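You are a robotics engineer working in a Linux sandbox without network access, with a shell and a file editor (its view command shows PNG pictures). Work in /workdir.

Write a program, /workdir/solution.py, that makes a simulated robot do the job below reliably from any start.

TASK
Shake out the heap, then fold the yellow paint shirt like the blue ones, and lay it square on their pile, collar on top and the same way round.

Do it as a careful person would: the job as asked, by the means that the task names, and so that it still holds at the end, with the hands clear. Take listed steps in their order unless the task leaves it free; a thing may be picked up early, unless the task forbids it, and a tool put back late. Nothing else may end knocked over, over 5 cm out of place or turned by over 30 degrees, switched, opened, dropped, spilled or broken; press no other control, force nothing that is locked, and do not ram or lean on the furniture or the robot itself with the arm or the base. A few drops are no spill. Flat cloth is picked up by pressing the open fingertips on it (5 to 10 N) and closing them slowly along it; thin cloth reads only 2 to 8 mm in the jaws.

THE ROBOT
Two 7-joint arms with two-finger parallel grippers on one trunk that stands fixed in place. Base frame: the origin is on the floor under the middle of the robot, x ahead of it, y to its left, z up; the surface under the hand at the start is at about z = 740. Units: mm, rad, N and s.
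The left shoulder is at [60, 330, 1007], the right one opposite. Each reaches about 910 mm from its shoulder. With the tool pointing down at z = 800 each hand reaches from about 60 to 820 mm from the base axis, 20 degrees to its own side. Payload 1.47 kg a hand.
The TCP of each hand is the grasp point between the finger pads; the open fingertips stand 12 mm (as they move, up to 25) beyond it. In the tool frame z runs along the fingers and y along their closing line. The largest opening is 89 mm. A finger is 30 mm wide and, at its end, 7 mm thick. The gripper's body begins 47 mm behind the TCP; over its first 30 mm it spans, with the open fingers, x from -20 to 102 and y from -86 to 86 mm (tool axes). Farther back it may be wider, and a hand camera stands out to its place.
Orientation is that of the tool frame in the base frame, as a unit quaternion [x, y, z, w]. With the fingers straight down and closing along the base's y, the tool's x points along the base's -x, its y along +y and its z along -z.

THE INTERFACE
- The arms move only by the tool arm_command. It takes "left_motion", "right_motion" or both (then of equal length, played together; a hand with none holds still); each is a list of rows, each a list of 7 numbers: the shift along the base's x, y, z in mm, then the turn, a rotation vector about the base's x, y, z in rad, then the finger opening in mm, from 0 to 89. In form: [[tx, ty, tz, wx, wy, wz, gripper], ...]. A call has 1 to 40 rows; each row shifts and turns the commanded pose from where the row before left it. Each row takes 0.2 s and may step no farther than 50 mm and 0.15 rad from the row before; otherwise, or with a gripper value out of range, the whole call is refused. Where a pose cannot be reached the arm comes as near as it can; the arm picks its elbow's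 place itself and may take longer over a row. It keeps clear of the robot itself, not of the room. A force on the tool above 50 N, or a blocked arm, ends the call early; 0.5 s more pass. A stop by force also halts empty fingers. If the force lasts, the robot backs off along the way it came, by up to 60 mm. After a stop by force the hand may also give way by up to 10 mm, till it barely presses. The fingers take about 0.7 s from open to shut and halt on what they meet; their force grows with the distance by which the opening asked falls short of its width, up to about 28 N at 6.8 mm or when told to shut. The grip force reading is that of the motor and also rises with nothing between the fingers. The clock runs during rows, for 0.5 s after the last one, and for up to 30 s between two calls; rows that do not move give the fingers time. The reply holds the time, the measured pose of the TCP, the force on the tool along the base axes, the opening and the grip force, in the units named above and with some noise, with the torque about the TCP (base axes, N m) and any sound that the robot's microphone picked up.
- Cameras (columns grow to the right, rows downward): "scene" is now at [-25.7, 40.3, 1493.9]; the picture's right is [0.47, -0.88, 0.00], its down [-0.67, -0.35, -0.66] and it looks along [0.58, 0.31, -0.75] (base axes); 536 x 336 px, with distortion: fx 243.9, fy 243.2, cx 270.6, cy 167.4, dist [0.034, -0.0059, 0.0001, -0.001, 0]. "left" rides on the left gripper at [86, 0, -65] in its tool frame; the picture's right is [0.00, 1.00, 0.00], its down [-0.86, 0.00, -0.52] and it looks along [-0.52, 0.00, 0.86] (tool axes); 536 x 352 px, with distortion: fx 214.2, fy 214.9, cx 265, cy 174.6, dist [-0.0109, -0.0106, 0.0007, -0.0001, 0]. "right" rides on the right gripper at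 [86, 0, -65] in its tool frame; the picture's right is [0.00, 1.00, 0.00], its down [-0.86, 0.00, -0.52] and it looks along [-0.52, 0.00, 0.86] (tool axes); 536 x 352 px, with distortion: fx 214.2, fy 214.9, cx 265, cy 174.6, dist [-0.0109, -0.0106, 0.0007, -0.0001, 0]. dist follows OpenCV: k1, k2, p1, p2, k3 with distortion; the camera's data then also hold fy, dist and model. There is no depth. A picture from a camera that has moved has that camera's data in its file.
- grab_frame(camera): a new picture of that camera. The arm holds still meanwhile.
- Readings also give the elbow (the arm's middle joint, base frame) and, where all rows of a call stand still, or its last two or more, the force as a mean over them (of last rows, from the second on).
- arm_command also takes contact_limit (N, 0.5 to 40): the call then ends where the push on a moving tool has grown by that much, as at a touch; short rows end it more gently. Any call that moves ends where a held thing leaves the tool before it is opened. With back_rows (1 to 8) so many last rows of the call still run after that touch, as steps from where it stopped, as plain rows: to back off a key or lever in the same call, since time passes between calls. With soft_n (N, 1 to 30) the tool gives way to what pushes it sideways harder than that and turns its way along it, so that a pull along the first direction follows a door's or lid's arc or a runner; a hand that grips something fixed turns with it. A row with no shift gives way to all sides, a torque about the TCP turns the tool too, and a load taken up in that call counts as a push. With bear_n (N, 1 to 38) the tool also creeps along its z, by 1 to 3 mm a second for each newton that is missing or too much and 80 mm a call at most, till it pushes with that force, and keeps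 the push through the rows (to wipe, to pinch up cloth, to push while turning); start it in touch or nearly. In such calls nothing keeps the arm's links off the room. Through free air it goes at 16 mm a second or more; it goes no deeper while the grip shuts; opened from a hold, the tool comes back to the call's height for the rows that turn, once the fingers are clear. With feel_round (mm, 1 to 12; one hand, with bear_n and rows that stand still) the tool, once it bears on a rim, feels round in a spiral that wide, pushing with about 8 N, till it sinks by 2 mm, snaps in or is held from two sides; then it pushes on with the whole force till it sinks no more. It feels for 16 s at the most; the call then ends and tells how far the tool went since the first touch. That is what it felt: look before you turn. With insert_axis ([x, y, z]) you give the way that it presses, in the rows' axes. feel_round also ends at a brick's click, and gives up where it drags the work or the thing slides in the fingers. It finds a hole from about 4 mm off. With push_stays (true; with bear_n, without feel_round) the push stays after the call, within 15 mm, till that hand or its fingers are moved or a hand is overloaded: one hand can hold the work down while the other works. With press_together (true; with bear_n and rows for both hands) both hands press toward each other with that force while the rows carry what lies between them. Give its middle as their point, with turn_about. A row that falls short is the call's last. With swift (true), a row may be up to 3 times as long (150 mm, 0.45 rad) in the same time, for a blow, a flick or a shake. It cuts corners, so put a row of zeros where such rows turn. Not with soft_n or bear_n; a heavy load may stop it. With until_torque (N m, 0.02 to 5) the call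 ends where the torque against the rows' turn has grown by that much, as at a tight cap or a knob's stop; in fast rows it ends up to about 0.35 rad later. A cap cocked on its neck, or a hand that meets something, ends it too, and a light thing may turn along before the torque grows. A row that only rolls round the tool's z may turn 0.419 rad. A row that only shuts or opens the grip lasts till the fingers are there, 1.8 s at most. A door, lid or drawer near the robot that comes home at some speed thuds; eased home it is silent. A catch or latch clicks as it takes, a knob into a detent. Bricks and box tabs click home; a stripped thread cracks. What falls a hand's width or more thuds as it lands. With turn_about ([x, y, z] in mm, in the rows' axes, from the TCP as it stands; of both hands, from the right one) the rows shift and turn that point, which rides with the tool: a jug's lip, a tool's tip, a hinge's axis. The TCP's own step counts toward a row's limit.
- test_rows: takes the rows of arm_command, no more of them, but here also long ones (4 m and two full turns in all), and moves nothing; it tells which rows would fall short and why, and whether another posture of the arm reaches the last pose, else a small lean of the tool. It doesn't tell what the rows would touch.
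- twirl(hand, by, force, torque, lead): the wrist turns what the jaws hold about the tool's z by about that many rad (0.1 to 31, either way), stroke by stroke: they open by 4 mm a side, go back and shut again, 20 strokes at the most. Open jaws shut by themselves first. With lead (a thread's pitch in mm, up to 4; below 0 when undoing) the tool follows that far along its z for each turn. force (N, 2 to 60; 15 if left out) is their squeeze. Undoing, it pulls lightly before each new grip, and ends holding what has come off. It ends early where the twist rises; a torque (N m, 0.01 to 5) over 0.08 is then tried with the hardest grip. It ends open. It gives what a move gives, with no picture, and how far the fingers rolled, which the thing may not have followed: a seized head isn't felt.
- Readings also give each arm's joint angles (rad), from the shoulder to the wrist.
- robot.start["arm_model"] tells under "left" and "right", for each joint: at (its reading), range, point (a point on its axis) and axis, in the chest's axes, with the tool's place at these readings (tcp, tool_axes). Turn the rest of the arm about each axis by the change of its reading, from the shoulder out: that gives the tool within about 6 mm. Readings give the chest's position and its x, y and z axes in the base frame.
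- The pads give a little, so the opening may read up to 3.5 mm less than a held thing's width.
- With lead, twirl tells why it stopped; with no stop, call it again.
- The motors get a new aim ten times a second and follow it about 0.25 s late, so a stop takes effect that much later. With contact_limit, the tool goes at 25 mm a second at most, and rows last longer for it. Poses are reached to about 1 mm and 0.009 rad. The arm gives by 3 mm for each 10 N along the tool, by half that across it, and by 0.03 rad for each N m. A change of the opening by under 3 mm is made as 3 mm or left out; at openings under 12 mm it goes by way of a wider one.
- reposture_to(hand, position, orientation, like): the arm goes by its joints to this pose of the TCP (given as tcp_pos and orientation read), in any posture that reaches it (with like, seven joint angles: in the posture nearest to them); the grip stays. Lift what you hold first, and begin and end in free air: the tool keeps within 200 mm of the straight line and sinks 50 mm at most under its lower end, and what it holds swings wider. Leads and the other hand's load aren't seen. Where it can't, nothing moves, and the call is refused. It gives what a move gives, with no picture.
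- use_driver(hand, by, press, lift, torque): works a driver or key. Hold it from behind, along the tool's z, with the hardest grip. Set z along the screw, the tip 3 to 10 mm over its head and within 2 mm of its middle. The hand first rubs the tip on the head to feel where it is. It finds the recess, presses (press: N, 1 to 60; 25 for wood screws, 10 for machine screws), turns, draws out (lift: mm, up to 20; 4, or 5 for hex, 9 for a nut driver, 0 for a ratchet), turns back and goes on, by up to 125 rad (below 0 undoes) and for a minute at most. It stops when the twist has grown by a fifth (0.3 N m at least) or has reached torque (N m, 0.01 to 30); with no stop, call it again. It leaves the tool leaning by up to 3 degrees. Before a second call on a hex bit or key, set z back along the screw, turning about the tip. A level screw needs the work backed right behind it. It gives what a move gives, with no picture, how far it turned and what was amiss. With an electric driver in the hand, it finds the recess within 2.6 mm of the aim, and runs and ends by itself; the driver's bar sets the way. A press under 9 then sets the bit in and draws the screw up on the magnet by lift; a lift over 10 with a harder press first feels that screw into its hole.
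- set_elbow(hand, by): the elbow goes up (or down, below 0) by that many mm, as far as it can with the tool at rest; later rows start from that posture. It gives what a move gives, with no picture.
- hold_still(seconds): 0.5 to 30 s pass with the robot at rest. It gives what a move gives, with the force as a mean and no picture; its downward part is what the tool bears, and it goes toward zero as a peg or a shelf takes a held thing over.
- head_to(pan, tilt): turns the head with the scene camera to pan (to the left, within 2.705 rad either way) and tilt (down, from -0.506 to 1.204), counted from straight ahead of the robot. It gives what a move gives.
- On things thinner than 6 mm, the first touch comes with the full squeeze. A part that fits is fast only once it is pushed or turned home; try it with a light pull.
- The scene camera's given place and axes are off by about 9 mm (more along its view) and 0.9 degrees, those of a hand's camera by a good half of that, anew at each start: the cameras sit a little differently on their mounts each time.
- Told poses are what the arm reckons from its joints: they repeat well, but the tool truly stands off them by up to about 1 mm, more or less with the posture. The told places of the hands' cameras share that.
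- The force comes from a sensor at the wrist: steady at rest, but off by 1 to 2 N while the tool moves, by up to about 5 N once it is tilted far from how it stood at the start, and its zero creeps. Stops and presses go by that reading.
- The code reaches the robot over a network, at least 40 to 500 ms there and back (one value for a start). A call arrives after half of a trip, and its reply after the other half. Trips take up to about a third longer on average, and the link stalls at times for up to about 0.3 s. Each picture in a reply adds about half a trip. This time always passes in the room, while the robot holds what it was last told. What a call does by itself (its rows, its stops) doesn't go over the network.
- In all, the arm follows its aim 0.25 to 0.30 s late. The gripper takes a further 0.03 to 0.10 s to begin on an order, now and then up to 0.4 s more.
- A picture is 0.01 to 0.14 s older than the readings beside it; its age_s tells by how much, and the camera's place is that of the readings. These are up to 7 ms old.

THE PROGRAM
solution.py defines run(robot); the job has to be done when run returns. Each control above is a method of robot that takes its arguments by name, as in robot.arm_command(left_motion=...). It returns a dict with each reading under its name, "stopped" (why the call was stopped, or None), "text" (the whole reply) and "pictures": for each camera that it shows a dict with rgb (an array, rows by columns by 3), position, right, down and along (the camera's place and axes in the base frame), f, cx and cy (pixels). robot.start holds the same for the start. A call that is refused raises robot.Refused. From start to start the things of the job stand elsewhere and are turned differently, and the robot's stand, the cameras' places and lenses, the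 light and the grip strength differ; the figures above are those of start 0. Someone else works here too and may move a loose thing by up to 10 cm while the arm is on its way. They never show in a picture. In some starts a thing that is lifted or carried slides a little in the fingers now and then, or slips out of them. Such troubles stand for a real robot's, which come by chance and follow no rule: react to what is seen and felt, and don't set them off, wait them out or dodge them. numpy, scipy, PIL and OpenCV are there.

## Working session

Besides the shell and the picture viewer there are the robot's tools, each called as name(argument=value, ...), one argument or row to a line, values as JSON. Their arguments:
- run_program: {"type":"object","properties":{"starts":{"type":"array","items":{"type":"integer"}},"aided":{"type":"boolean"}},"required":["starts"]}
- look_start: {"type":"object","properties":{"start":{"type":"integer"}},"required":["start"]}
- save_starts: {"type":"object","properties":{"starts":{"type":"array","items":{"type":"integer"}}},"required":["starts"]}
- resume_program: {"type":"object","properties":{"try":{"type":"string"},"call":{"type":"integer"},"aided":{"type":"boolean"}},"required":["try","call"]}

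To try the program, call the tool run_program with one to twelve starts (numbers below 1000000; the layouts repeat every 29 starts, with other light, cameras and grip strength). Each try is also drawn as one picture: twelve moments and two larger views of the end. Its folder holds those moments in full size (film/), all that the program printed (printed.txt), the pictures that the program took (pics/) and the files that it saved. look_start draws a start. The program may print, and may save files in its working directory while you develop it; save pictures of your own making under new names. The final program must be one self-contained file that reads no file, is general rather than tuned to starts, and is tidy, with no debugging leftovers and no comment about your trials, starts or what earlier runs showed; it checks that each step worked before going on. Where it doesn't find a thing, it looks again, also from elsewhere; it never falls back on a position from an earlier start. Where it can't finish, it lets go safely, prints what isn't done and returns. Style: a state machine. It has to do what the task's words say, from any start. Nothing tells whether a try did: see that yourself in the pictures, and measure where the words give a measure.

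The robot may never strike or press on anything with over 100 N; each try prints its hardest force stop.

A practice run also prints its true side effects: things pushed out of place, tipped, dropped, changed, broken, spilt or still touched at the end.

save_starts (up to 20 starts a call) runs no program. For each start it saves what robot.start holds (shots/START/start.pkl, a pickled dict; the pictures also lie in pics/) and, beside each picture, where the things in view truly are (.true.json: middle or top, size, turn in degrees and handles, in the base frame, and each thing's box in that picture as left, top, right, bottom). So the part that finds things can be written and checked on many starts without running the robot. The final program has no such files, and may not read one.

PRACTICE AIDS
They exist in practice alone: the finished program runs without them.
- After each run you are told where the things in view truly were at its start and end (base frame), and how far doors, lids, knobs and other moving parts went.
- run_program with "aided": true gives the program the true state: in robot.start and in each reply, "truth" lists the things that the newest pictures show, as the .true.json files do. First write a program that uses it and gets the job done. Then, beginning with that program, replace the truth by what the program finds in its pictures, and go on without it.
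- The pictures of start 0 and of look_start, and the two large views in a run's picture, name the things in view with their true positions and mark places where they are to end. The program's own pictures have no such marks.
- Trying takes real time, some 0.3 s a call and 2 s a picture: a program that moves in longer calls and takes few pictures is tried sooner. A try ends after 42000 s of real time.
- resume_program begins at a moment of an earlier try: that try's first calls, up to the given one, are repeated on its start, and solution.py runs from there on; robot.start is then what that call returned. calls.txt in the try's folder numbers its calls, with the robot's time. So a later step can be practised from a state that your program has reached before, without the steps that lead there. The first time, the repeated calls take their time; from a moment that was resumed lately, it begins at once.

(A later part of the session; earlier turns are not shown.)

```bash
cd /workdir; sed -n 1,520p dev/main.py
```

```text
"""Shake out the yellow shirt, fold it like the blue ones and lay it on their pile."""
from collections import namedtuple

import cv2
import numpy as np
from scipy.optimize import least_squares
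from scipy.spatial import cKDTree
from scipy.spatial.distance import cdist
from scipy.spatial.transform import Rotation

LEFT, RIGHT = "left", "right"
HANDS = (LEFT, RIGHT)
TABLE = 740.0
PILE_HEIGHT, BASKET_HEIGHT, WOODWORK_HEIGHT = 42.0, 85.0, 75.0
FOLDED = np.array([189.0, 229.0])  # width and length of a folded shirt
rad = np.radians
V = dict()  #DEV
note = lambda *a, **k: None  #DEV


# ---------------------------------------------------------------- plane geometry

def unit(heading):
    return np.array([np.cos(heading), np.sin(heading)])


def heading_of(vector):
    return float(np.arctan2(vector[1], vector[0]))


def wrap(angle, about=0.0, period=2 * np.pi):
    return about + (angle - about + period / 2) % period - period / 2


def length(vector):
    return float(np.linalg.norm(vector))


def axes(heading):
    """Columns: to the right of the heading (u), and along it (v)."""
    c, s = np.cos(heading), np.sin(heading)
    return np.stack([np.stack([s, c], -1), np.stack([-c, s], -1)], -2)


class Frame:
    """A place and a heading on the table."""

    def __init__(self, origin, heading):
        self.origin, self.heading = np.array(origin, float), float(heading)
        self.u, self.v = axes(self.heading).T

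    def place(self, *uv):
        return self.origin + np.squeeze(np.array(uv, float)) @ axes(self.heading).T

    def local(self, xy):
        return (np.asarray(xy, float) - self.origin) @ axes(self.heading)


# ---------------------------------------------------------------- pictures as maps of the table

CELL = 2.0
MAP_ORIGIN = np.array([80.0, -350.0])
GRID_X, GRID_Y = np.meshgrid(np.arange(MAP_ORIGIN[0], 1000, CELL), np.arange(MAP_ORIGIN[1], 950, CELL), indexing="ij")


def to_cell(xy):
    """Column and row in the map."""
    return ((np.asarray(xy, float) - MAP_ORIGIN) / CELL)[..., ::-1]


def from_cell(cell):
    return MAP_ORIGIN + np.asarray(cell, float)[..., ::-1] * CELL


def disc(radius):
    n = 2 * int(round(radius / CELL)) + 1
    return cv2.getStructuringElement(cv2.MORPH_ELLIPSE, (n, n))


def morph(mask, operation, radius):
    return cv2.morphologyEx(mask.astype(np.uint8), operation, disc(radius)) > 0


def depth_in(mask):
    return CELL * cv2.distanceTransform(mask.astype(np.uint8), cv2.DIST_L2, 3)


def largest(mask):
    count, labels, stats, _ = cv2.connectedComponentsWithStats(mask.astype(np.uint8), connectivity=4)
    return labels == 1 + np.argmax(stats[1:, cv2.CC_STAT_AREA]) if count > 1 else np.zeros(mask.shape, bool)


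def contour(mask):
    return max(cv2.findContours(mask.astype(np.uint8), cv2.RETR_EXTERNAL, cv2.CHAIN_APPROX_NONE)[0], key=len)


def filled(cells):
    return cv2.fillPoly(np.zeros(GRID_X.shape, np.uint8), [cells], 1) > 0


def hull_of(mask):
    return filled(cv2.convexHull(cv2.findNonZero(mask.astype(np.uint8))))


def area(mask):
    return float(mask.sum()) * CELL ** 2


def points(mask, every=1):
    part = np.s_[::every, ::every]
    return np.c_[GRID_X[part][mask[part]], GRID_Y[part][mask[part]]]


def resample(polygon, step):
    closed = np.vstack([polygon, polygon[:1]])
    run = np.r_[0, np.cumsum(np.linalg.norm(np.diff(closed, axis=0), axis=1))]
    at = np.arange(step / 2, run[-1], step)
    return np.c_[np.interp(at, run, closed[:, 0]), np.interp(at, run, closed[:, 1])]


def outward_normals(curve, span):
    along = np.roll(curve, -span, 0) - np.roll(curve, span, 0)
    normals = np.c_[along[:, 1], -along[:, 0]] / (np.linalg.norm(along, axis=1)[:, None] + 1e-9)
    return normals * np.sign(np.sum(normals * (curve - curve.mean(0))))


class TopView:
    """A picture projected onto a level plane, with its colours balanced on the grey table."""

    def __init__(self, picture, height):
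        ray = np.stack([GRID_X, GRID_Y, np.full_like(GRID_X, height)], -1) - picture["position"]
        depth = np.maximum(ray @ picture["along"], 1e-3)
        x, y = ray @ picture["right"] / depth, ray @ picture["down"] / depth
        k1, k2, p1, p2, k3 = picture.get("dist", [0] * 5)
        r2 = np.minimum(x * x + y * y, 3.2)
        gain = 1 + r2 * (k1 + r2 * (k2 + r2 * k3))
        col = picture["f"] * (x * gain + 2 * p1 * x * y + p2 * (r2 + 2 * x * x)) + picture["cx"]
        row = picture.get("fy", picture["f"]) * (y * gain + p1 * (r2 + 2 * y * y) + 2 * p2 * x * y) + picture["cy"]
        rows, cols = picture["rgb"].shape[:2]
        self.seen = (r2 < 3.2) & (col > 0) & (col < cols - 1) & (row > 0) & (row < rows - 1)
        col, row = (np.where(self.seen, a, -9).astype(np.float32) for a in (col, row))
        self.rgb = cv2.remap(np.ascontiguousarray(picture["rgb"]), col, row, cv2.INTER_LINEAR)
        colour = self.rgb.astype(np.float32) + 1
        high, low = colour.max(-1), colour.min(-1)
        grey = self.seen & (high > 70) & (high < 253) & (low > 0.72 * high)
        colour /= np.median(colour[grey], axis=0) if grey.sum() > 500 else 170.0
        r, g, b = np.moveaxis(colour, -1, 0)
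        self.light = colour.mean(-1)
        self.yellow = self.seen & (b < 0.66 * g) & (g > 0.76 * r) & (g < 1.08 * r) & (g > 0.13)
        self.purple = self.seen & (b > 1.12 * g) & (r > 0.95 * g) & (b > 0.2)
        self.blue = self.seen & (b > 1.45 * r) & (g > 1.15 * r) & (b > 0.12)
        self.wood = self.seen & (g < 0.8 * r) & (b < 0.9 * g) & (g > 0.13)


def find_front_edge(picture):
    """The x of the table's near edge: the first step in brightness on the way toward the robot."""
    view = TopView(picture, TABLE)
    x, y = picture["position"][:2]
    band = np.abs(GRID_Y[0] - y) < 170
    usable = (view.seen & ~morph(view.yellow, cv2.MORPH_DILATE, 8))[:, band]
    light = np.log(cv2.blur(view.light, (5, 1))[:, band])
    for row in range(int(to_cell([x - 80, y])[1]), 3, -1):
        both = usable[row - 3] & usable[row + 3]
        if both.sum() > 40 and abs(np.median((light[row + 3] - light[row - 3])[both])) > 0.12:
            return float(GRID_X[row - 2, 0])
    return None


def find_basket_side(picture, front):
    """The y of the wall of the basket behind the pile, from the shadow at its foot."""
    view = TopView(picture, TABLE)
    band = np.abs(GRID_X[:, 0] - front - 420) < 45
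    light = np.median(np.log(np.where(view.yellow, 1, view.light)[band]), 0)
    trough = (np.minimum(np.roll(light, 25), np.roll(light, -25)) - light > 0.15) & (GRID_Y[0] < picture["position"][1])
    if not trough.any():
        return None
    near_first = np.abs(GRID_Y[0] - GRID_Y[0, trough].max()) < 50
    return float(GRID_Y[0, near_first][np.argmin(light[near_first])])


def find_woodwork_side(picture, front):
    """The y at which the wooden things on the left of the table begin."""
    view = TopView(picture, TABLE)
    wood = morph(view.wood & ~morph(morph(view.yellow, cv2.MORPH_OPEN, 10), cv2.MORPH_DILATE, 6), cv2.MORPH_OPEN, 12)
    wood &= (GRID_Y > picture["position"][1]) & (np.abs(GRID_X - front - 250) < 250)
    return float(GRID_Y[wood].min()) if wood.any() else None


def find_pile(picture):
    """The middle of the blue pile, headed toward its collars."""
    footprint, ink = np.ones(GRID_X.shape, bool), None
    for height in (TABLE + 6, TABLE + PILE_HEIGHT - 3):
        view = TopView(picture, height)
        blue = largest(morph(morph(view.blue, cv2.MORPH_OPEN, 4), cv2.MORPH_CLOSE, 8))
        if area(blue) < 12000:
            return None
        hull = hull_of(blue)
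        if (morph(hull, cv2.MORPH_DILATE, 4) & ~view.seen).any():
            return None
        footprint &= hull
        ink = view.purple & hull
    if area(ink) < 500 or not 30000 < area(footprint) < 60000:
        return None
    middle, _, turn = cv2.minAreaRect(points(footprint).astype(np.float32))
    return Frame(middle, wrap(rad(turn), heading_of(middle - points(ink).mean(0)), np.pi / 2))


# ---------------------------------------------------------------- how the hand camera sits on its mount

MOUNT_PLAY = np.r_[[3.0] * 3, [rad(0.3)] * 3]  # likely shift and turn, in the camera's axes


def camera_axes(picture):
    return np.array([picture[name] for name in ("right", "down", "along")], float)


def remounted(picture, error):
    """A picture with its camera's place and axes corrected."""
    told = camera_axes(picture)
    right, down, along = Rotation.from_rotvec(error[3:]).as_matrix().T @ told
    return {**picture, "position": picture["position"] + error[:3] @ told, "right": right, "down": down, "along": along}


def match_marks(pictures, front):
    """Where the same paint marks on the table appear in two pictures."""
    marks, bare = [], GRID_X > front + 20
    for view in (TopView(picture, TABLE) for picture in pictures):
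        colour = np.log(view.rgb + 20.0).astype(np.float32)
        marks.append(cv2.GaussianBlur(colour, (0, 0), 1.2) - cv2.GaussianBlur(colour, (0, 0), 6))
        bare &= view.seen & morph(np.abs(np.log(view.light)) < 0.4, cv2.MORPH_CLOSE, 14)
        bare &= ~morph(view.yellow | view.blue, cv2.MORPH_OPEN, 10)
    bare = np.pad(morph(bare, cv2.MORPH_ERODE, 22)[30:-30, 30:-30], 30).astype(np.uint8)
    spots = cv2.goodFeaturesToTrack(np.linalg.norm(marks[1], axis=-1), 120, 0.01, 8, mask=bare, blockSize=5)
    pairs = []
    for col, row in [] if spots is None else spots[:, 0].astype(int):
        wide, narrow = (m[row - n:row + n + 1, col - n:col + n + 1] for m, n in zip(marks, (28, 10)))
        match = cv2.matchTemplate(wide, narrow, cv2.TM_CCOEFF_NORMED)
        _, best, _, at = cv2.minMaxLoc(cv2.resize(match, None, fx=5, fy=5, interpolation=cv2.INTER_CUBIC))
        if best > 0.65:
            pairs.append(from_cell([(np.array(at) - 2) / 5 - 18 + (col, row), (col, row)]))
    return np.reshape(pairs, (-1, 2, 2))


def find_mount_error(pictures, front):
    """The correction that makes two pictures of one hand camera agree about the table."""
    pairs = match_marks(pictures, front)

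    def on_table(picture, xy, error):
        true = remounted(picture, error)
        rays = (np.c_[xy, np.full(len(xy), TABLE)] - picture["position"]) @ camera_axes(picture).T @ camera_axes(true)
        return true["position"][:2] + rays[:, :2] * (TABLE - true["position"][2]) / rays[:, 2:]

    def gaps(shares):
        return np.subtract(*[on_table(picture, pairs[:, k], shares * MOUNT_PLAY) for k, picture in enumerate(pictures)])

    shares = np.zeros(6)
    for tolerance in (15, 6, 3, 1.5, 1.5):
        weights = 0.5 / np.sqrt(1 + (np.linalg.norm(gaps(shares), axis=1, keepdims=True) / tolerance) ** 4)
        shares = least_squares(lambda s: np.r_[(gaps(s) * weights).ravel(), s], shares).x
    agreeing = np.sum(np.linalg.norm(gaps(shares), axis=1) < 2)
    return shares * MOUNT_PLAY if agreeing >= 10 else np.zeros(6)


# ---------------------------------------------------------------- the shirt

# Outline of the flat shirt: u across from its middle, v up from the hem.
HEM_CORNER, ARMPIT, CUFF, SLEEVE_TIP, NECK_POINT = np.array([(145., 0), (159, 252), (200, 237), (253, 318), (57, 428)])
HALF_PATTERN = np.array([(0, 0), HEM_CORNER, ARMPIT, CUFF, SLEEVE_TIP, (135, 383), NECK_POINT, (30, 419), (0, 416)])
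PATTERN = np.vstack([HALF_PATTERN, HALF_PATTERN[-2:0:-1] * [-1, 1]])
RIM = resample(PATTERN, 12)
RIM_NORMALS = outward_normals(RIM, 1)
RIM_WEIGHTS = 1 + 1.5 * (np.linalg.norm(np.abs(RIM) - CUFF, axis=1) < 70)
PATTERN_CORNERS = [(HEM_CORNER, 135), (CUFF, 107), (SLEEVE_TIP, 197), (NECK_POINT, 262)]
PATTERN_MARGIN = np.array([350, 90])
OFF_PATTERN = depth_in(
    cv2.fillPoly(np.ones((300, 350), np.uint8), [np.round((PATTERN + PATTERN_MARGIN) / CELL).astype(np.int32)], 0))
HEM_GRIP = np.array([121.0, 23.0])
SLEEVE_GRIP = np.array([222.0, 312.0])

# A rectangle fitted to folded cloth: a frame at the middle of its lower end, its measures,
# how far the cloth sticks out of it and how much of it the cloth covers.
Box = namedtuple("Box", "frame width length bulge fill")


class Corner:
    def __init__(self, place, inward, bluntness):
        self.place, self.inward, self.bluntness = place, inward / length(inward), bluntness

    def inside(self, depth):
        return self.place + depth * self.inward


class Shirt:
    """The yellow shirt's silhouette in one picture."""

    def __init__(self, picture, height=TABLE + 5):
        view = self.view = TopView(picture, height)
        cloth = morph(morph(view.yellow, cv2.MORPH_CLOSE, 3), cv2.MORPH_OPEN, 5)
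        cloth &= largest(morph(cloth, cv2.MORPH_DILATE, 10))
        self.found = area(cloth) > 6000
        if not self.found:
            return
        ink = morph(morph((view.purple | view.blue) & hull_of(cloth) & ~cloth, cv2.MORPH_CLOSE, 8), cv2.MORPH_OPEN, 10)
        self.mask = filled(contour(largest(morph(cloth | ink, cv2.MORPH_CLOSE, 5))))
        self.area = area(self.mask)
        self.ink = view.purple & morph(self.mask, cv2.MORPH_ERODE, 10)
        self.edge = resample(from_cell(contour(self.mask)[:, 0]), 4)
        self.corners = self.find_corners()

    def find_corners(self, radius=45):
        """Convex corners of the silhouette, the sharpest first."""
        kernel = disc(radius).astype(np.float32) / disc(radius).sum()
        col, row = np.round(to_cell(self.edge)).astype(int).T
        share, x, y = (cv2.filter2D((self.mask * a).astype(np.float32), -1, kernel)[row, col] for a in (1, GRID_X, GRID_Y))
        corners = []
        for i in np.argsort(share):
            sharpest_here = share[i] <= share[np.arange(i - 4, i + 5) % len(share)].min()
            if share[i] < 0.43 and sharpest_here and all(length(self.edge[i] - c.place) > radius for c in corners):
                corners.append(Corner(self.edge[i], np.array([x[i], y[i]]) / share[i] - self.edge[i], float(share[i])))
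        return corners

    def fit_pattern(self, likely_heading=None):
        """Lay the flat pattern on the silhouette: its frame, a score to 1, and each rim point's misfit."""
        normal_weight = 30.0
        tree = cKDTree(np.c_[self.edge, normal_weight * outward_normals(self.edge, 3)])
        body = points(self.mask, 6)
        poses = []
        for corner in self.corners[:9]:
            for uv, bisector in PATTERN_CORNERS:
                for side in (1, -1):
                    for turn in (-0.25, 0, 0.25):
                        heading = heading_of(corner.inward) - side * rad(bisector - 90) + turn
                        poses.append([*(corner.place - axes(heading) @ (uv * [side, 1])), heading])
        poses = np.array(poses or [[*body.mean(0), 0]])
        for width in (28, 24, 20, 16, 14, 12, 12, 12, None):
            turns = axes(poses[:, 2])
            rim = poses[:, None, :2] + np.einsum("nij,kj->nki", turns, RIM)
            normals = np.einsum("nij,kj->nki", turns, RIM_NORMALS)
            misfit, nearest = tree.query(np.concatenate([rim, normal_weight * normals], -1), distance_upper_bound=70)
            misfit, nearest = np.minimum(misfit, 100), np.minimum(nearest, len(self.edge) - 1)
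            if width is None:
                break
            weight = RIM_WEIGHTS * np.exp(-0.5 * (misfit / width) ** 2)
            middle = rim.mean(1)
            arm = (rim - middle[:, None]) / 200
            slope = np.dstack([normals, arm[..., 0] * normals[..., 1] - arm[..., 1] * normals[..., 0]])
            gap = ((self.edge[nearest] - rim) * normals).sum(-1)
            step = np.linalg.solve(np.einsum("nk,nki,nkj->nij", weight, slope, slope) + np.eye(3),
                                   np.einsum("nk,nki,nk->ni", weight, slope, gap)[..., None])[..., 0]
            poses[:, 2] += step[:, 2] / 200
            poses[:, :2] = middle + step[:, :2] - axes(poses[:, 2]) @ RIM.mean(0)
        inside = np.einsum("nki,nij->nkj", body[None] - poses[:, None, :2], turns)
        col, row = np.moveaxis(np.round((inside + PATTERN_MARGIN) / CELL).astype(int), -1, 0)
        off = OFF_PATTERN[np.clip(row, 0, 299), np.clip(col, 0, 349)]
        scores = np.average(np.exp(-0.5 * (misfit / 13) ** 2), 1, RIM_WEIGHTS) - 0.7 * np.clip((off - 8) / 30, 0, 1).mean(1)
        unlikely = 0 if likely_heading is None else np.abs(wrap(poses[:, 2] - likely_heading)) > rad(25)
        best = int(np.argmax(scores - 0.15 * unlikely))
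        return Frame(poses[best, :2], wrap(poses[best, 2], rad(90))), float(scores[best]), misfit[best]

    def nearest_edge(self, xy):
        return self.edge[np.argmin(np.linalg.norm(self.edge - xy, axis=1))]

    def far_corners(self, frame):
        """The hem corner and the sleeve's end on the far side of a shirt that lies along a frame."""
        u, v = frame.local(self.edge).T
        hem = np.argmax(u - 1.5 * v)
        return self.edge[hem], self.edge[np.argmax(u + 0.3 * v - 1000 * (v < v[hem] + 180))]

    def nearest_inside(self, xy, depth):
        """The point nearest to a given one that has cloth all round it."""
        depths = depth_in(self.mask)
        inner = points(depths >= min(depth, depths.max()))
        return inner[np.argmin(np.linalg.norm(inner - xy, axis=1))]

    def span(self, frame, axis, at, band=12):
        """Where the silhouette begins and ends along one axis of a frame, at a value of the other."""
        uv = frame.local(self.edge)
        values = uv[np.abs(uv[:, 1 - axis] - at) < band, axis]
        return (values.min(), values.max()) if len(values) else (0.0, 0.0)

    def box(self, heading):
        """The rectangle that fits the silhouette, lengthwise near a heading."""
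        frame = Frame(self.edge.mean(0), heading)
        for _ in range(3):
            v = frame.local(self.edge)[:, 1]
            levels = np.linspace(v.min() + 30, v.max() - 55, 15)
            spans = np.array([self.span(frame, 0, level, 5) for level in levels])
            slope, shift = np.polyfit(levels, spans.mean(1), 1)
            frame = Frame(frame.place(shift, 0), frame.heading - np.arctan(slope))
        start = np.median([self.span(frame, 1, u, 5)[0] for u in range(-50, 51, 10)])
        frame = Frame(frame.place(0, start), frame.heading)
        u, v = frame.local(self.edge).T
        width = float(np.median(np.ptp(spans, axis=1)))
        bulge = max(np.abs(u).max() - width / 2, -v.min())
        return Box(frame, width, float(v.max()), float(bulge), self.area / max(width * v.max(), 1))


# ---------------------------------------------------------------- the arms

SHOULDER = {LEFT: np.array([60.0, 330.0, 1007.0]), RIGHT: np.array([60.0, -330.0, 1007.0])}
ELBOW_HEIGHT = 1290.0  # with the upper arm upright
TIP = 24.0  # the shut fingertips stand this far beyond the TCP
EASY_STRETCH, FULL_STRETCH = 618.0, 628.0  # from the shoulder to the wrist
GAPE = 46.0
# Balls round the gripper, its camera and the wrist, and round one shut finger: x, y, z in the tool frame, and the radius.
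BODY = np.array([(0, 22, -80, 36), (0, -22, -80, 36), (0, 0, -125, 55), (87, 0, -66, 21), (-52, 0, -78, 23),
                 (0, 0, -190, 50), (0, 0, -260, 60)])
FINGER = np.array([(8, 3, 17, 7), (-8, 3, 17, 7), (5, 7, -4, 13), (-5, 7, -4, 13), (0, 15, -35, 19), (0, 23, -62, 19)])

# An open hand just above the cloth. Where sweep is not zero, the finger on that side stays put
# while the other one sweeps the cloth's edge up to it.
Grasp = namedtuple("Grasp", "pose sweep")


class Interrupted(Exception):
    """A step did not go as planned."""


class FellShort(Interrupted):
    """An arm could not follow its rows."""


def tool_turn(spin, lean):
    return Rotation.from_rotvec([lean[1], -lean[0], 0]) * Rotation.from_euler("z", spin) * Rotation.from_euler("x", np.pi)


def bearing(hand, xy):
    return heading_of(np.asarray(xy)[:2] - SHOULDER[hand][:2])


def stretch(hand, tip, lean):
    tilt = length(lean)
    along = np.r_[np.sinc(tilt / np.pi) * np.asarray(lean), -np.cos(tilt)]
    wrist = np.asarray(tip) - (247 + TIP) * along - SHOULDER[hand]
    return float(np.hypot(length(wrist - (wrist @ along) * along) - 76, wrist @ along))


def least_lean(hand, tip, wanted=(0, 0), limit=EASY_STRETCH, toward=None):
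    """The lean of the fingers nearest to a wanted one with which the arm reaches a point."""
    leans = [wanted + tilt * unit(toward or bearing(hand, tip)) for tilt in rad(np.arange(0, 80, 2))]
    return min(leans, key=lambda lean: max(stretch(hand, tip, lean), limit))


def far_limit(y):
    """How far ahead the right hand can hold cloth up at this y."""
    return SHOULDER[RIGHT][0] + np.sqrt(max(800 ** 2 - (y - SHOULDER[RIGHT][1]) ** 2, 300 ** 2))


class Pose:
    """A hand's fingertip point, the heading of its camera side, the lean of its fingers and their opening."""

    def __init__(self, hand, tip, spin, opening, lean=None):
        self.hand, self.tip, self.spin, self.opening = hand, np.array(tip, float), float(spin), float(opening)
        self.lean = least_lean(hand, self.tip) if lean is None else np.array(lean, float)
        self.turn = tool_turn(self.spin, self.lean)
        self.tcp = self.tip - TIP * self.turn.as_matrix()[:, 2]
        self.height = self.tip[2] - TABLE

    def to(self, xy, height, spin=None, opening=None, lean=None):
        """This hand at another place; the height counts from the table."""
        return Pose(self.hand, [*xy[:2], TABLE + height], self.spin if spin is None else spin,
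                    self.opening if opening is None else opening, lean)

    def shifted(self, x=0.0, y=0.0, z=0.0, opening=None):
        tip = self.tip + [x, y, z]
        lean = self.lean if stretch(self.hand, tip, self.lean) < FULL_STRETCH + 6 else None
        return Pose(self.hand, tip, self.spin, self.opening if opening is None else opening, lean)

    def toward(self, other, share):
        def mix(a, b):
            return a + (b - a) * share

        tip, spin, lean = mix(self.tip, other.tip), mix(self.spin, other.spin), mix(self.lean, other.lean)
        return Pose(self.hand, tip, spin, other.opening, lean)

    def row_to(self, other):
        return np.r_[other.tcp - self.tcp, (other.turn * self.turn.inv()).as_rotvec(), other.opening]

    def balls(self):
        """Middles and radii of balls that enclose the hand."""
        finger = FINGER + [0, self.opening / 2, 0, 0]
        balls = np.vstack([BODY, finger, finger * [1, -1, 1, 1]])
        return self.tcp + self.turn.apply(balls[:, :3]), balls[:, 3]


def plan_grasp(hand, xy, ridge, inward=None, turn=0.0, least_tilt=0):
    """A pinch at a point that raises a fold along a heading, or None where the hand does not reach.

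    With an inward direction it sweeps up the cloth's edge. The wrist is left room to turn the cloth afterwards.
    """
    if length(xy - SHOULDER[hand][:2]) < 178:
        return None
    outward = bearing(hand, xy)
    wanted = wrap(ridge, outward - turn / 2, np.pi)
    best, least = None, np.inf
    for share in (0, 0.25, 0.5, 0.75, 1):
        spin = wanted + share * wrap(outward - wanted, 0, np.pi)
        ahead, across = unit(wrap(spin, outward, np.pi)), unit(spin + np.pi / 2)
        sweep = np.zeros(2) if inward is None else across * (across @ inward)
        for tilt in rad(np.arange(least_tilt, 37, 3)):
            end = np.array([*(xy + min(12, 50 * tilt) * ahead), TABLE + 7 + 15 * np.sin(tilt)])
            start, effort = end - [*(sweep * GAPE / 2), 0], tilt + 0.4 * abs(spin - wanted)
            if effort < least and all(stretch(hand, tip, tilt * ahead) <= FULL_STRETCH + 2 for tip in (start, end)):
                best, least = Grasp(Pose(hand, start, spin, GAPE, tilt * ahead), sweep), effort
    return best


def hands_clear(left, right):
    """Whether two poses keep the grippers apart and the arms uncrossed."""
    (left_middles, radii), (right_middles, _) = left.balls(), right.balls()
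    gap = (cdist(left_middles, right_middles) - radii - radii[:, None]).min()
    line = np.degrees(wrap(heading_of(left.tip - right.tip), rad(90)))
    least_span = np.interp(line, [10, 40, 120, 170], [200, 170, 170, 225])
    return gap > 18 and -25 < line < 205 and length(left.tip - right.tip) > least_span


def raised(poses, height):
    """Poses higher up; a right hand that would rise under the left forearm leans out of its way."""
    poses = [pose.shifted(z=height) for pose in poses]
    apart = poses[0].tip - poses[-1].tip
```

```bash
cd /workdir; sed -n 520,860p dev/main.py
```

```text
    apart = poses[0].tip - poses[-1].tip
    if length(apart) > 180 and abs(heading_of(apart)) < rad(35):
        poses[1] = poses[1].to(poses[1].tip, poses[1].height, lean=poses[1].lean + [0, rad(0.25) * height])
    return poses


class Pair:
    """Both hands side by side on one end of the folded cloth, leaning away from each other."""

    def __init__(self, middle, across, half, inward, gape, cant):
        """Across heads from the right hand to the left; cant lowers the finger that sweeps."""
        self.half, self.grasps = half, []
        for hand, side, tilt in ((LEFT, 1, rad(-16)), (RIGHT, -1, rad(22))):
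            height = 10 + 15 * abs(np.sin(tilt)) + gape / 2 * np.sin(cant)
            place = middle + side * half * unit(across) - inward * gape / 2
            lean = tilt * unit(across) + cant * inward
            self.grasps.append(Grasp(self.pose(hand, place, height, across, gape, lean), inward))

    @staticmethod
    def pose(hand, xy, height, across, opening, lean):
        """Any lean that the reach calls for is along y, which keeps the right wrist off the left shoulder."""
        tip = [*xy, TABLE + height]
        return Pose(hand, tip, wrap(across, rad(45)), opening, least_lean(hand, tip, lean, FULL_STRETCH, rad(90)))

    def at(self, middle, across, height, dodge=0.0):
        """The shut hands elsewhere; dodge leans the right wrist back, out from under the left forearm."""
        return [self.pose(hand, middle + side * self.half * unit(across), height, across, 0,
                          tilt * unit(across) + roll * unit(across + np.pi / 2))
                for hand, side, tilt, roll in ((LEFT, 1, rad(-16), 0), (RIGHT, -1, rad(25), dodge))]


def hem_pair(frame, sides, grip):
    """Both hands on the hem of the strip, which lies between two values of u."""
    middle = frame.place(np.mean(sides), grip)
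    return Pair(middle, frame.heading - np.pi / 2, max(np.ptp(sides) / 2 - 24, 58), frame.v, GAPE, rad(3))


class Arms:
    """Turns poses into rows, and keeps track of where the hands were sent."""

    def __init__(self, robot):
        self.robot, self.reading, self.pose = robot, robot.start, {}
        for hand, way in ((LEFT, 1), (RIGHT, -1)):
            wrist = way * self.reading[hand + "_joint angles"][6]
            self.measure(hand, bearing(hand, self.reading[hand + "_tcp_pos"]) + wrist, self.reading[hand + "_width"])

    def measure(self, hand, spin_near, opening):
        turn = Rotation.from_quat(self.reading[hand + "_orientation"])
        along = turn.as_matrix()[:, 2]
        lean = along[:2] / np.sinc(np.arccos(np.clip(-along[2], -1, 1)) / np.pi)
        spin = heading_of((Rotation.from_rotvec([-lean[1], lean[0], 0]) * turn).as_matrix()[:, 0])
        tip = np.array(self.reading[hand + "_tcp_pos"]) + TIP * along
        self.pose[hand] = Pose(hand, tip, wrap(spin, spin_near), min(opening, 89), lean)

    def path_through(self, hands, stations):
        path = [{hand: self.pose[hand] for hand in hands}]
        for *poses, step in stations:
            start = path[-1]
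            goal = {**start, **{p.hand: p for p in poses}}
            for count in range(1, 200):
                part = [{h: start[h].toward(goal[h], k / count) for h in hands} for k in range(count + 1)]
                rows = np.array([a[h].row_to(b[h]) for a, b in zip(part, part[1:]) for h in hands])
                shift, turn = (np.linalg.norm(rows[:, k:k + 3], axis=1).max() for k in (0, 3))
                if shift <= step and turn <= (0.38 if step > 48 else 0.14):
                    break
            path += part[1:]
        return path

    def move(self, *stations, **options):
        """Pass through stations, each a tuple of poses and, last, the longest step in mm on the way there."""
        hands = [hand for hand in HANDS if any(p.hand == hand for *poses, _ in stations for p in poses)]
        path = self.path_through(hands, stations)
        if any(step > 48 for *_, step in stations):
            options["swift"] = True
        for first in range(0, len(path) - 1, 40):
            part = path[first:first + 41]
            motions = {h + "_motion": [a[h].row_to(b[h]).tolist() for a, b in zip(part, part[1:])] for h in hands}
            try:
                self.reading = self.robot.arm_command(**motions, **options)
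            except self.robot.Refused as refusal:
                raise Interrupted(refusal) from refusal
            stopped = self.reading["stopped"]
            astray = max(length(part[-1][hand].tcp - self.reading[hand + "_tcp_pos"]) for hand in hands)
            if astray > 8 and not stopped or "out of reach" in self.reading["text"]: note("astray %.0f" % astray, [l[:150] for l in self.reading["text"].split("\n") if "out of reach" in l])  #DEV
            for hand in hands:
                goal = self.pose[hand] = part[-1][hand]
                cut_short = (stopped or astray > 40) and goal.opening > 10
                if stopped or astray > 15 or length(motions[hand + "_motion"][-1][:3]) < 25:
                    self.measure(hand, goal.spin, self.reading[hand + "_width"] if cut_short else goal.opening)
            if stopped and "contact_limit" in options:
                return
            if stopped:
                raise Interrupted(stopped)
            if astray > 40:
                raise FellShort(f"a hand stayed {astray:.0f} mm short of its place")

    def raise_elbows(self):
        """Bring back up any elbow that has swung out to the side."""
        for hand in HANDS:
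            sunk = ELBOW_HEIGHT - self.reading[hand + "_elbow"][2]
            if sunk > 50:
                try:
                    self.reading = self.robot.set_elbow(hand=hand, by=sunk)
                except self.robot.Refused:
                    continue
                self.measure(hand, self.pose[hand].spin, self.pose[hand].opening)
                note("elbow", hand, round(sunk), self.reading[hand + "_elbow"], self.reading[hand + "_joint angles"], self.reading["text"][:150].replace("\n", " "))  #DEV

    def holds(self, hand):
        return self.pose[hand].opening < 10 and 0.8 < self.reading[hand + "_width"] < 25

    def require_hold(self, *hands):
        for hand in hands:
            if not self.holds(hand):
                raise Interrupted(f"the cloth is not in the {hand} hand")

    def pinch(self, *grasps, feel=False):
        """Press the open fingertips on the cloth and close them slowly along it; feel for its height where unsure."""
        def above(height):
            return raised([grasp.pose for grasp in grasps], height)

        if feel:
            self.move((*above(200), 110), (*above(140), 40))
            self.move((*above(0), 20), contact_limit=3)
        else:
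            self.move((*above(100), 110), (*above(32), 70))
            self.move((*above(0), 17), contact_limit=12)
            if any(self.pose[grasp.pose.hand].height > grasp.pose.height + 20 for grasp in grasps):
                raise Interrupted("the fingers met something above the table")
        start = [self.pose[grasp.pose.hand] for grasp in grasps]
        stations = [(*start, 48)] * 4
        for share in (0.75, 0.52, 0.32, 0, 0):
            nudge = 0.3 * (len(stations) % 2)  # a row that only shuts the grip would last much longer
            stations.append((*[p.shifted(*(g.sweep * (p.opening * (1 - share) - 4) / 2 + nudge), opening=p.opening * share)
                               for p, g in zip(start, grasps)], 48))
        self.move(*stations, bear_n=7)
        for pose in start:
            self.pose[pose.hand] = self.pose[pose.hand].shifted(z=-3)
        self.require_hold(*[pose.hand for pose in start])

    def letting_go(self):
        """The stations that open the shut hands and lift both clear."""
        opened = [p.shifted(opening=30) for p in self.pose.values() if p.opening < 10]
        low = [p for p in self.pose.values() if p.height < 170]
        lifted = [p.shifted(z=40, opening=44) for p in low]
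        clear = [p.shifted(y=-70 * (p.hand == RIGHT), z=130, opening=44) for p in low]
        return [(*opened, 48)] * (2 if opened else 0) + [(*lifted, 48), (*clear, 100)] * bool(low)

    def line_of_hands(self):
        apart = self.pose[LEFT].tip - self.pose[RIGHT].tip
        return wrap(heading_of(apart), rad(90)), length(apart)


class Table:
    """What is known of the table: its front edge, the pile, and the things on either side of the free part."""

    def __init__(self, front):
        self.front, self.pile = front, None
        self.basket_side, self.woodwork_side = -1000.0, 2000.0
        self.spread_from = self.fold_from = None

    def update(self, picture):
        self.pile = find_pile(picture) or self.pile
        self.basket_side = find_basket_side(picture, self.front) or self.basket_side
        self.woodwork_side = find_woodwork_side(picture, self.front) or self.woodwork_side
        if self.pile:
            pile_side = max(self.pile.place(FOLDED / 2 * [u, v])[1] for u in (-1, 1) for v in (-1, 1))
            self.spread_from = max(pile_side + 72, self.basket_side + 40, 150)
            self.fold_from = max(pile_side + 60, self.basket_side + 92, 198)

    def spot(self, ahead, along):
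        """A place on the free part."""
        return np.array([self.front + ahead, self.spread_from + along])

    def steepest(self, xy, span, margin):
        """The greatest heading at which a span from a place ends a margin short of the woodwork."""
        return np.arcsin(np.clip((self.woodwork_side - margin - xy[1]) / span, 0.5, 1))

    def has_room(self, grasp, pile_margin=10):
        """Whether the fingers stand on the table and the hand keeps clear of all on it."""
        if not grasp:
            return False
        for pose in grasp.pose.shifted(z=-9), grasp.pose.shifted(*grasp.sweep * GAPE / 2, -9, opening=0):
            middles, radii = pose.balls()
            x, y, height = (middles - [0, 0, TABLE]).T
            beyond = ([*(np.abs(self.pile.local(middles[:, :2])) - FOLDED / 2 - pile_margin).T, height - PILE_HEIGHT - 2],
                      [self.front + 335 - x, y - self.basket_side - 8, height - BASKET_HEIGHT - 2],
                      [self.woodwork_side - 10 - y, height - WOODWORK_HEIGHT])
            if any((np.linalg.norm(np.maximum(gaps, 0), axis=0) < radii).any() for gaps in beyond):
                return False
            if not self.front - 22 < x[height < 20].min() < self.front + 560:
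                return False
        return True

    def has_room_for(self, pair):
        """The balls round the fingers are generous, so beside the pile they may overlap it a little."""
        return all(self.has_room(grasp, -12) for grasp in pair.grasps)

    def first_with_room(self, grasps):
        return next(filter(self.has_room, grasps), None)


def shaking(poses, times):
    up, down = (*poses, 120), (*[p.shifted(z=-100) for p in poses], 120)
    return [up] + [down, down, up, up] * times


def flap_stations(pair, side, reach, line):
    """Stations that carry a side over its fold line; reach is how far from the middle each hand holds it."""
    stations = []
    for share in (0.2, 0.4, 0.6, 0.8, 1):
        at = [(side * (line[hand] + (reach[hand] - line[hand]) * np.cos(share * np.pi) + 10 * share),
               8 + 0.85 * (reach[hand] - line[hand]) * np.sin(share * np.pi) + loft * share)
              for hand, loft in ((RIGHT, 10), (LEFT, 15))]
        stations.append((*pair(*at), 42))
    return stations


# ---------------------------------------------------------------- the job

MOST_LIFTS, MOST_SETBACKS = 44, 16
EDGE_LIMIT, BULGE_LIMIT = 25.0, 15.0  # how far a neat fold may differ from the pile, and stick out
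SAG = 30.0  # a slack top edge spreads the lower one
LAID_HEADING = rad(88)  # from hem to collar, as the shirt lies for folding
PARCEL = FOLDED - 12  # folded cloth widens and lengthens a little as it is carried
HALF_STRIP = PARCEL[0] / 2


class Job:
    """A state machine: each state checks what it finds, does one step and returns the next state.

    survey -> shake_out -> assess <-> lay_by_ends / lay_by_side, till the shirt lies flat, face down and with its
    near side folded in -> fold_far_side -> fold_in_half -> stack -> inspect. An untidy result is shaken out again.
    """

    def __init__(self, robot):
        self.robot, self.arms = robot, Arms(robot)
        self.mount_error = np.zeros(6)
        self.table = self.picture = self.shirt = self.frame = self.laid_line = self.grasps = self.resume = None
        self.lays, self.setbacks, self.lifts, self.extra_depth = [], [], 0, 0

    def run(self):
        state = self.survey
        while state:
            note(state.__name__)  #DEV
            try:
                state = state()
            except Interrupted as reason:
                note("interrupted", reason)  #DEV
                print(f"{state.__name__} broke off: {str(reason)[:90]}")
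                state = self.after_setback(state, reason)

    def after_setback(self, state, reason):
        """Choose the way out of a state that broke off, and where to take the job up again."""
        if state == self.give_up:
            return None
        self.setbacks.append(state)
        self.extra_depth = (self.extra_depth + 5) % 15
        if len(self.setbacks) > MOST_SETBACKS:
            return self.give_up
        if state not in (self.back_off, self.recover):
            repeatable = state in (self.fold_in_half, self.stack, self.inspect) and self.setbacks[-3:] != [state] * 3
            self.resume = state if repeatable or state == self.survey else self.assess
        return self.back_off if isinstance(reason, FellShort) and state != self.back_off else self.recover

    # -- looking

    def parking(self, y=-170.0):
        return self.arms.pose[RIGHT].to([370, y], 270, spin=rad(50), opening=GAPE)

    def look(self, xy, height):
        """Let go, park the right hand and take a picture from above a point with the left one."""
        eye = self.arms.pose[LEFT].to(np.asarray(xy) - [50, 0], height, spin=0, opening=89, lean=[rad(18), 0])
        station = (eye, self.parking(min(-170, xy[1] - 250)), 120)
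        self.arms.move(*self.arms.letting_go(), station, station)
        self.arms.raise_elbows()
        return remounted(self.robot.grab_frame(camera=LEFT)["pictures"][LEFT], self.mount_error)

    def look_at_shirt(self, xy, height, level):
        """Find the shirt as it lies at a level above the table; look from elsewhere too if it is not in view."""
        elsewhere = (self.table.spot(260, 220), 500), (self.table.pile.origin + 60, 480), (self.table.spot(260, 370), 500)
        for place, up in ((xy, height), *elsewhere):
            self.picture = self.look(place, up)
            self.shirt = Shirt(self.picture, TABLE + level)
            if self.shirt.found:
                return self.shirt
        raise Interrupted("the shirt is not in view")

    def survey(self):
        """Find the table's edge, the pile and the heap, and learn how the camera sits."""
        for xy in ([510, 300], [440, 150], [560, 50], [400, 400]):
            picture = self.look(xy, 500)
            if not self.table:
                front = find_front_edge(picture)
                if front is None:
                    continue
                self.table = Table(front)
                self.mount_error = find_mount_error([self.robot.start["pictures"][LEFT], picture], front)
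                picture = remounted(picture, self.mount_error)
            self.table.update(picture)
            if self.table.pile:
                note("table", {k: np.round(getattr(v, "origin", v)).tolist() for k, v in vars(self.table).items()})  #DEV
                self.shirt = Shirt(picture)
                return self.shake_out if self.shirt.found else self.assess
        print("Not done: nothing was folded, since the pile or the table's edge was not found.")
        return None

    def assess(self):
        """Look at the shirt on the table and choose how to go on."""
        former_area = self.shirt.area if self.shirt.found else 0
        shirt = self.look_at_shirt(self.table.spot(260, 220), 500, 5)
        self.table.update(self.picture)
        last = self.lays[-1] if self.lays else None
        laid = last in (self.lay_by_side, self.smooth)
        self.frame, score, misfit = shirt.fit_pattern(LAID_HEADING if laid else None)
        flat, face_down = self.lies_flat(misfit), area(shirt.ink) < 400
        note("score %.2f area %.0f print %.0f heading %.0f" % (score, shirt.area, area(shirt.ink), np.degrees(self.frame.heading)), "FLAT" * bool(flat), shirt=shirt, frame=self.frame)  #DEV
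        if self.lays.count(self.lay_by_side) < V.get("flips", 0): flat = False; face_down = face_down and not self.lies_flat(misfit)  #DEV
        if flat and face_down and self.table.has_room_for(hem_pair(self.frame, (-HALF_STRIP, HALF_STRIP), HEM_GRIP[1])):
            return self.fold_far_side
        if self.lifts >= MOST_LIFTS:
            return self.give_up
        if self.arms.reading["clock"] > V.get("limit", 1e9): return self.give_up  #DEV
        if not self.lifts or self.lays.count(self.lay_by_ends) >= 4:
            return self.shake_out
        in_place = laid and shirt.area > 70000 and abs(self.frame.heading - LAID_HEADING) < rad(30)
        self.grasps = in_place and self.choose_far_side()
        pleated = length(np.subtract(*shirt.far_corners(self.frame))) < length(SLEEVE_TIP - HEM_CORNER) - 12
        if self.grasps and face_down and pleated and last != self.smooth:
            return self.smooth
        if self.lays.count(self.lay_by_side) >= 8:
            return self.shake_out
        self.grasps = self.grasps or score > 0.26 and shirt.area > 54000 and self.choose_side()
        if self.grasps:
            return self.lay_by_side
        return self.open_further(score, former_area)

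    def open_further(self, score, former_area):
        """Choose the next hold on a shirt that shows no whole side within reach."""
        shirt, tips = self.shirt, [self.frame.place(SLEEVE_TIP * [side, 1]) for side in (1, -1)]
        from_sleeve = {corner: min(length(corner.place - tip) for tip in tips) for corner in shirt.corners}
```

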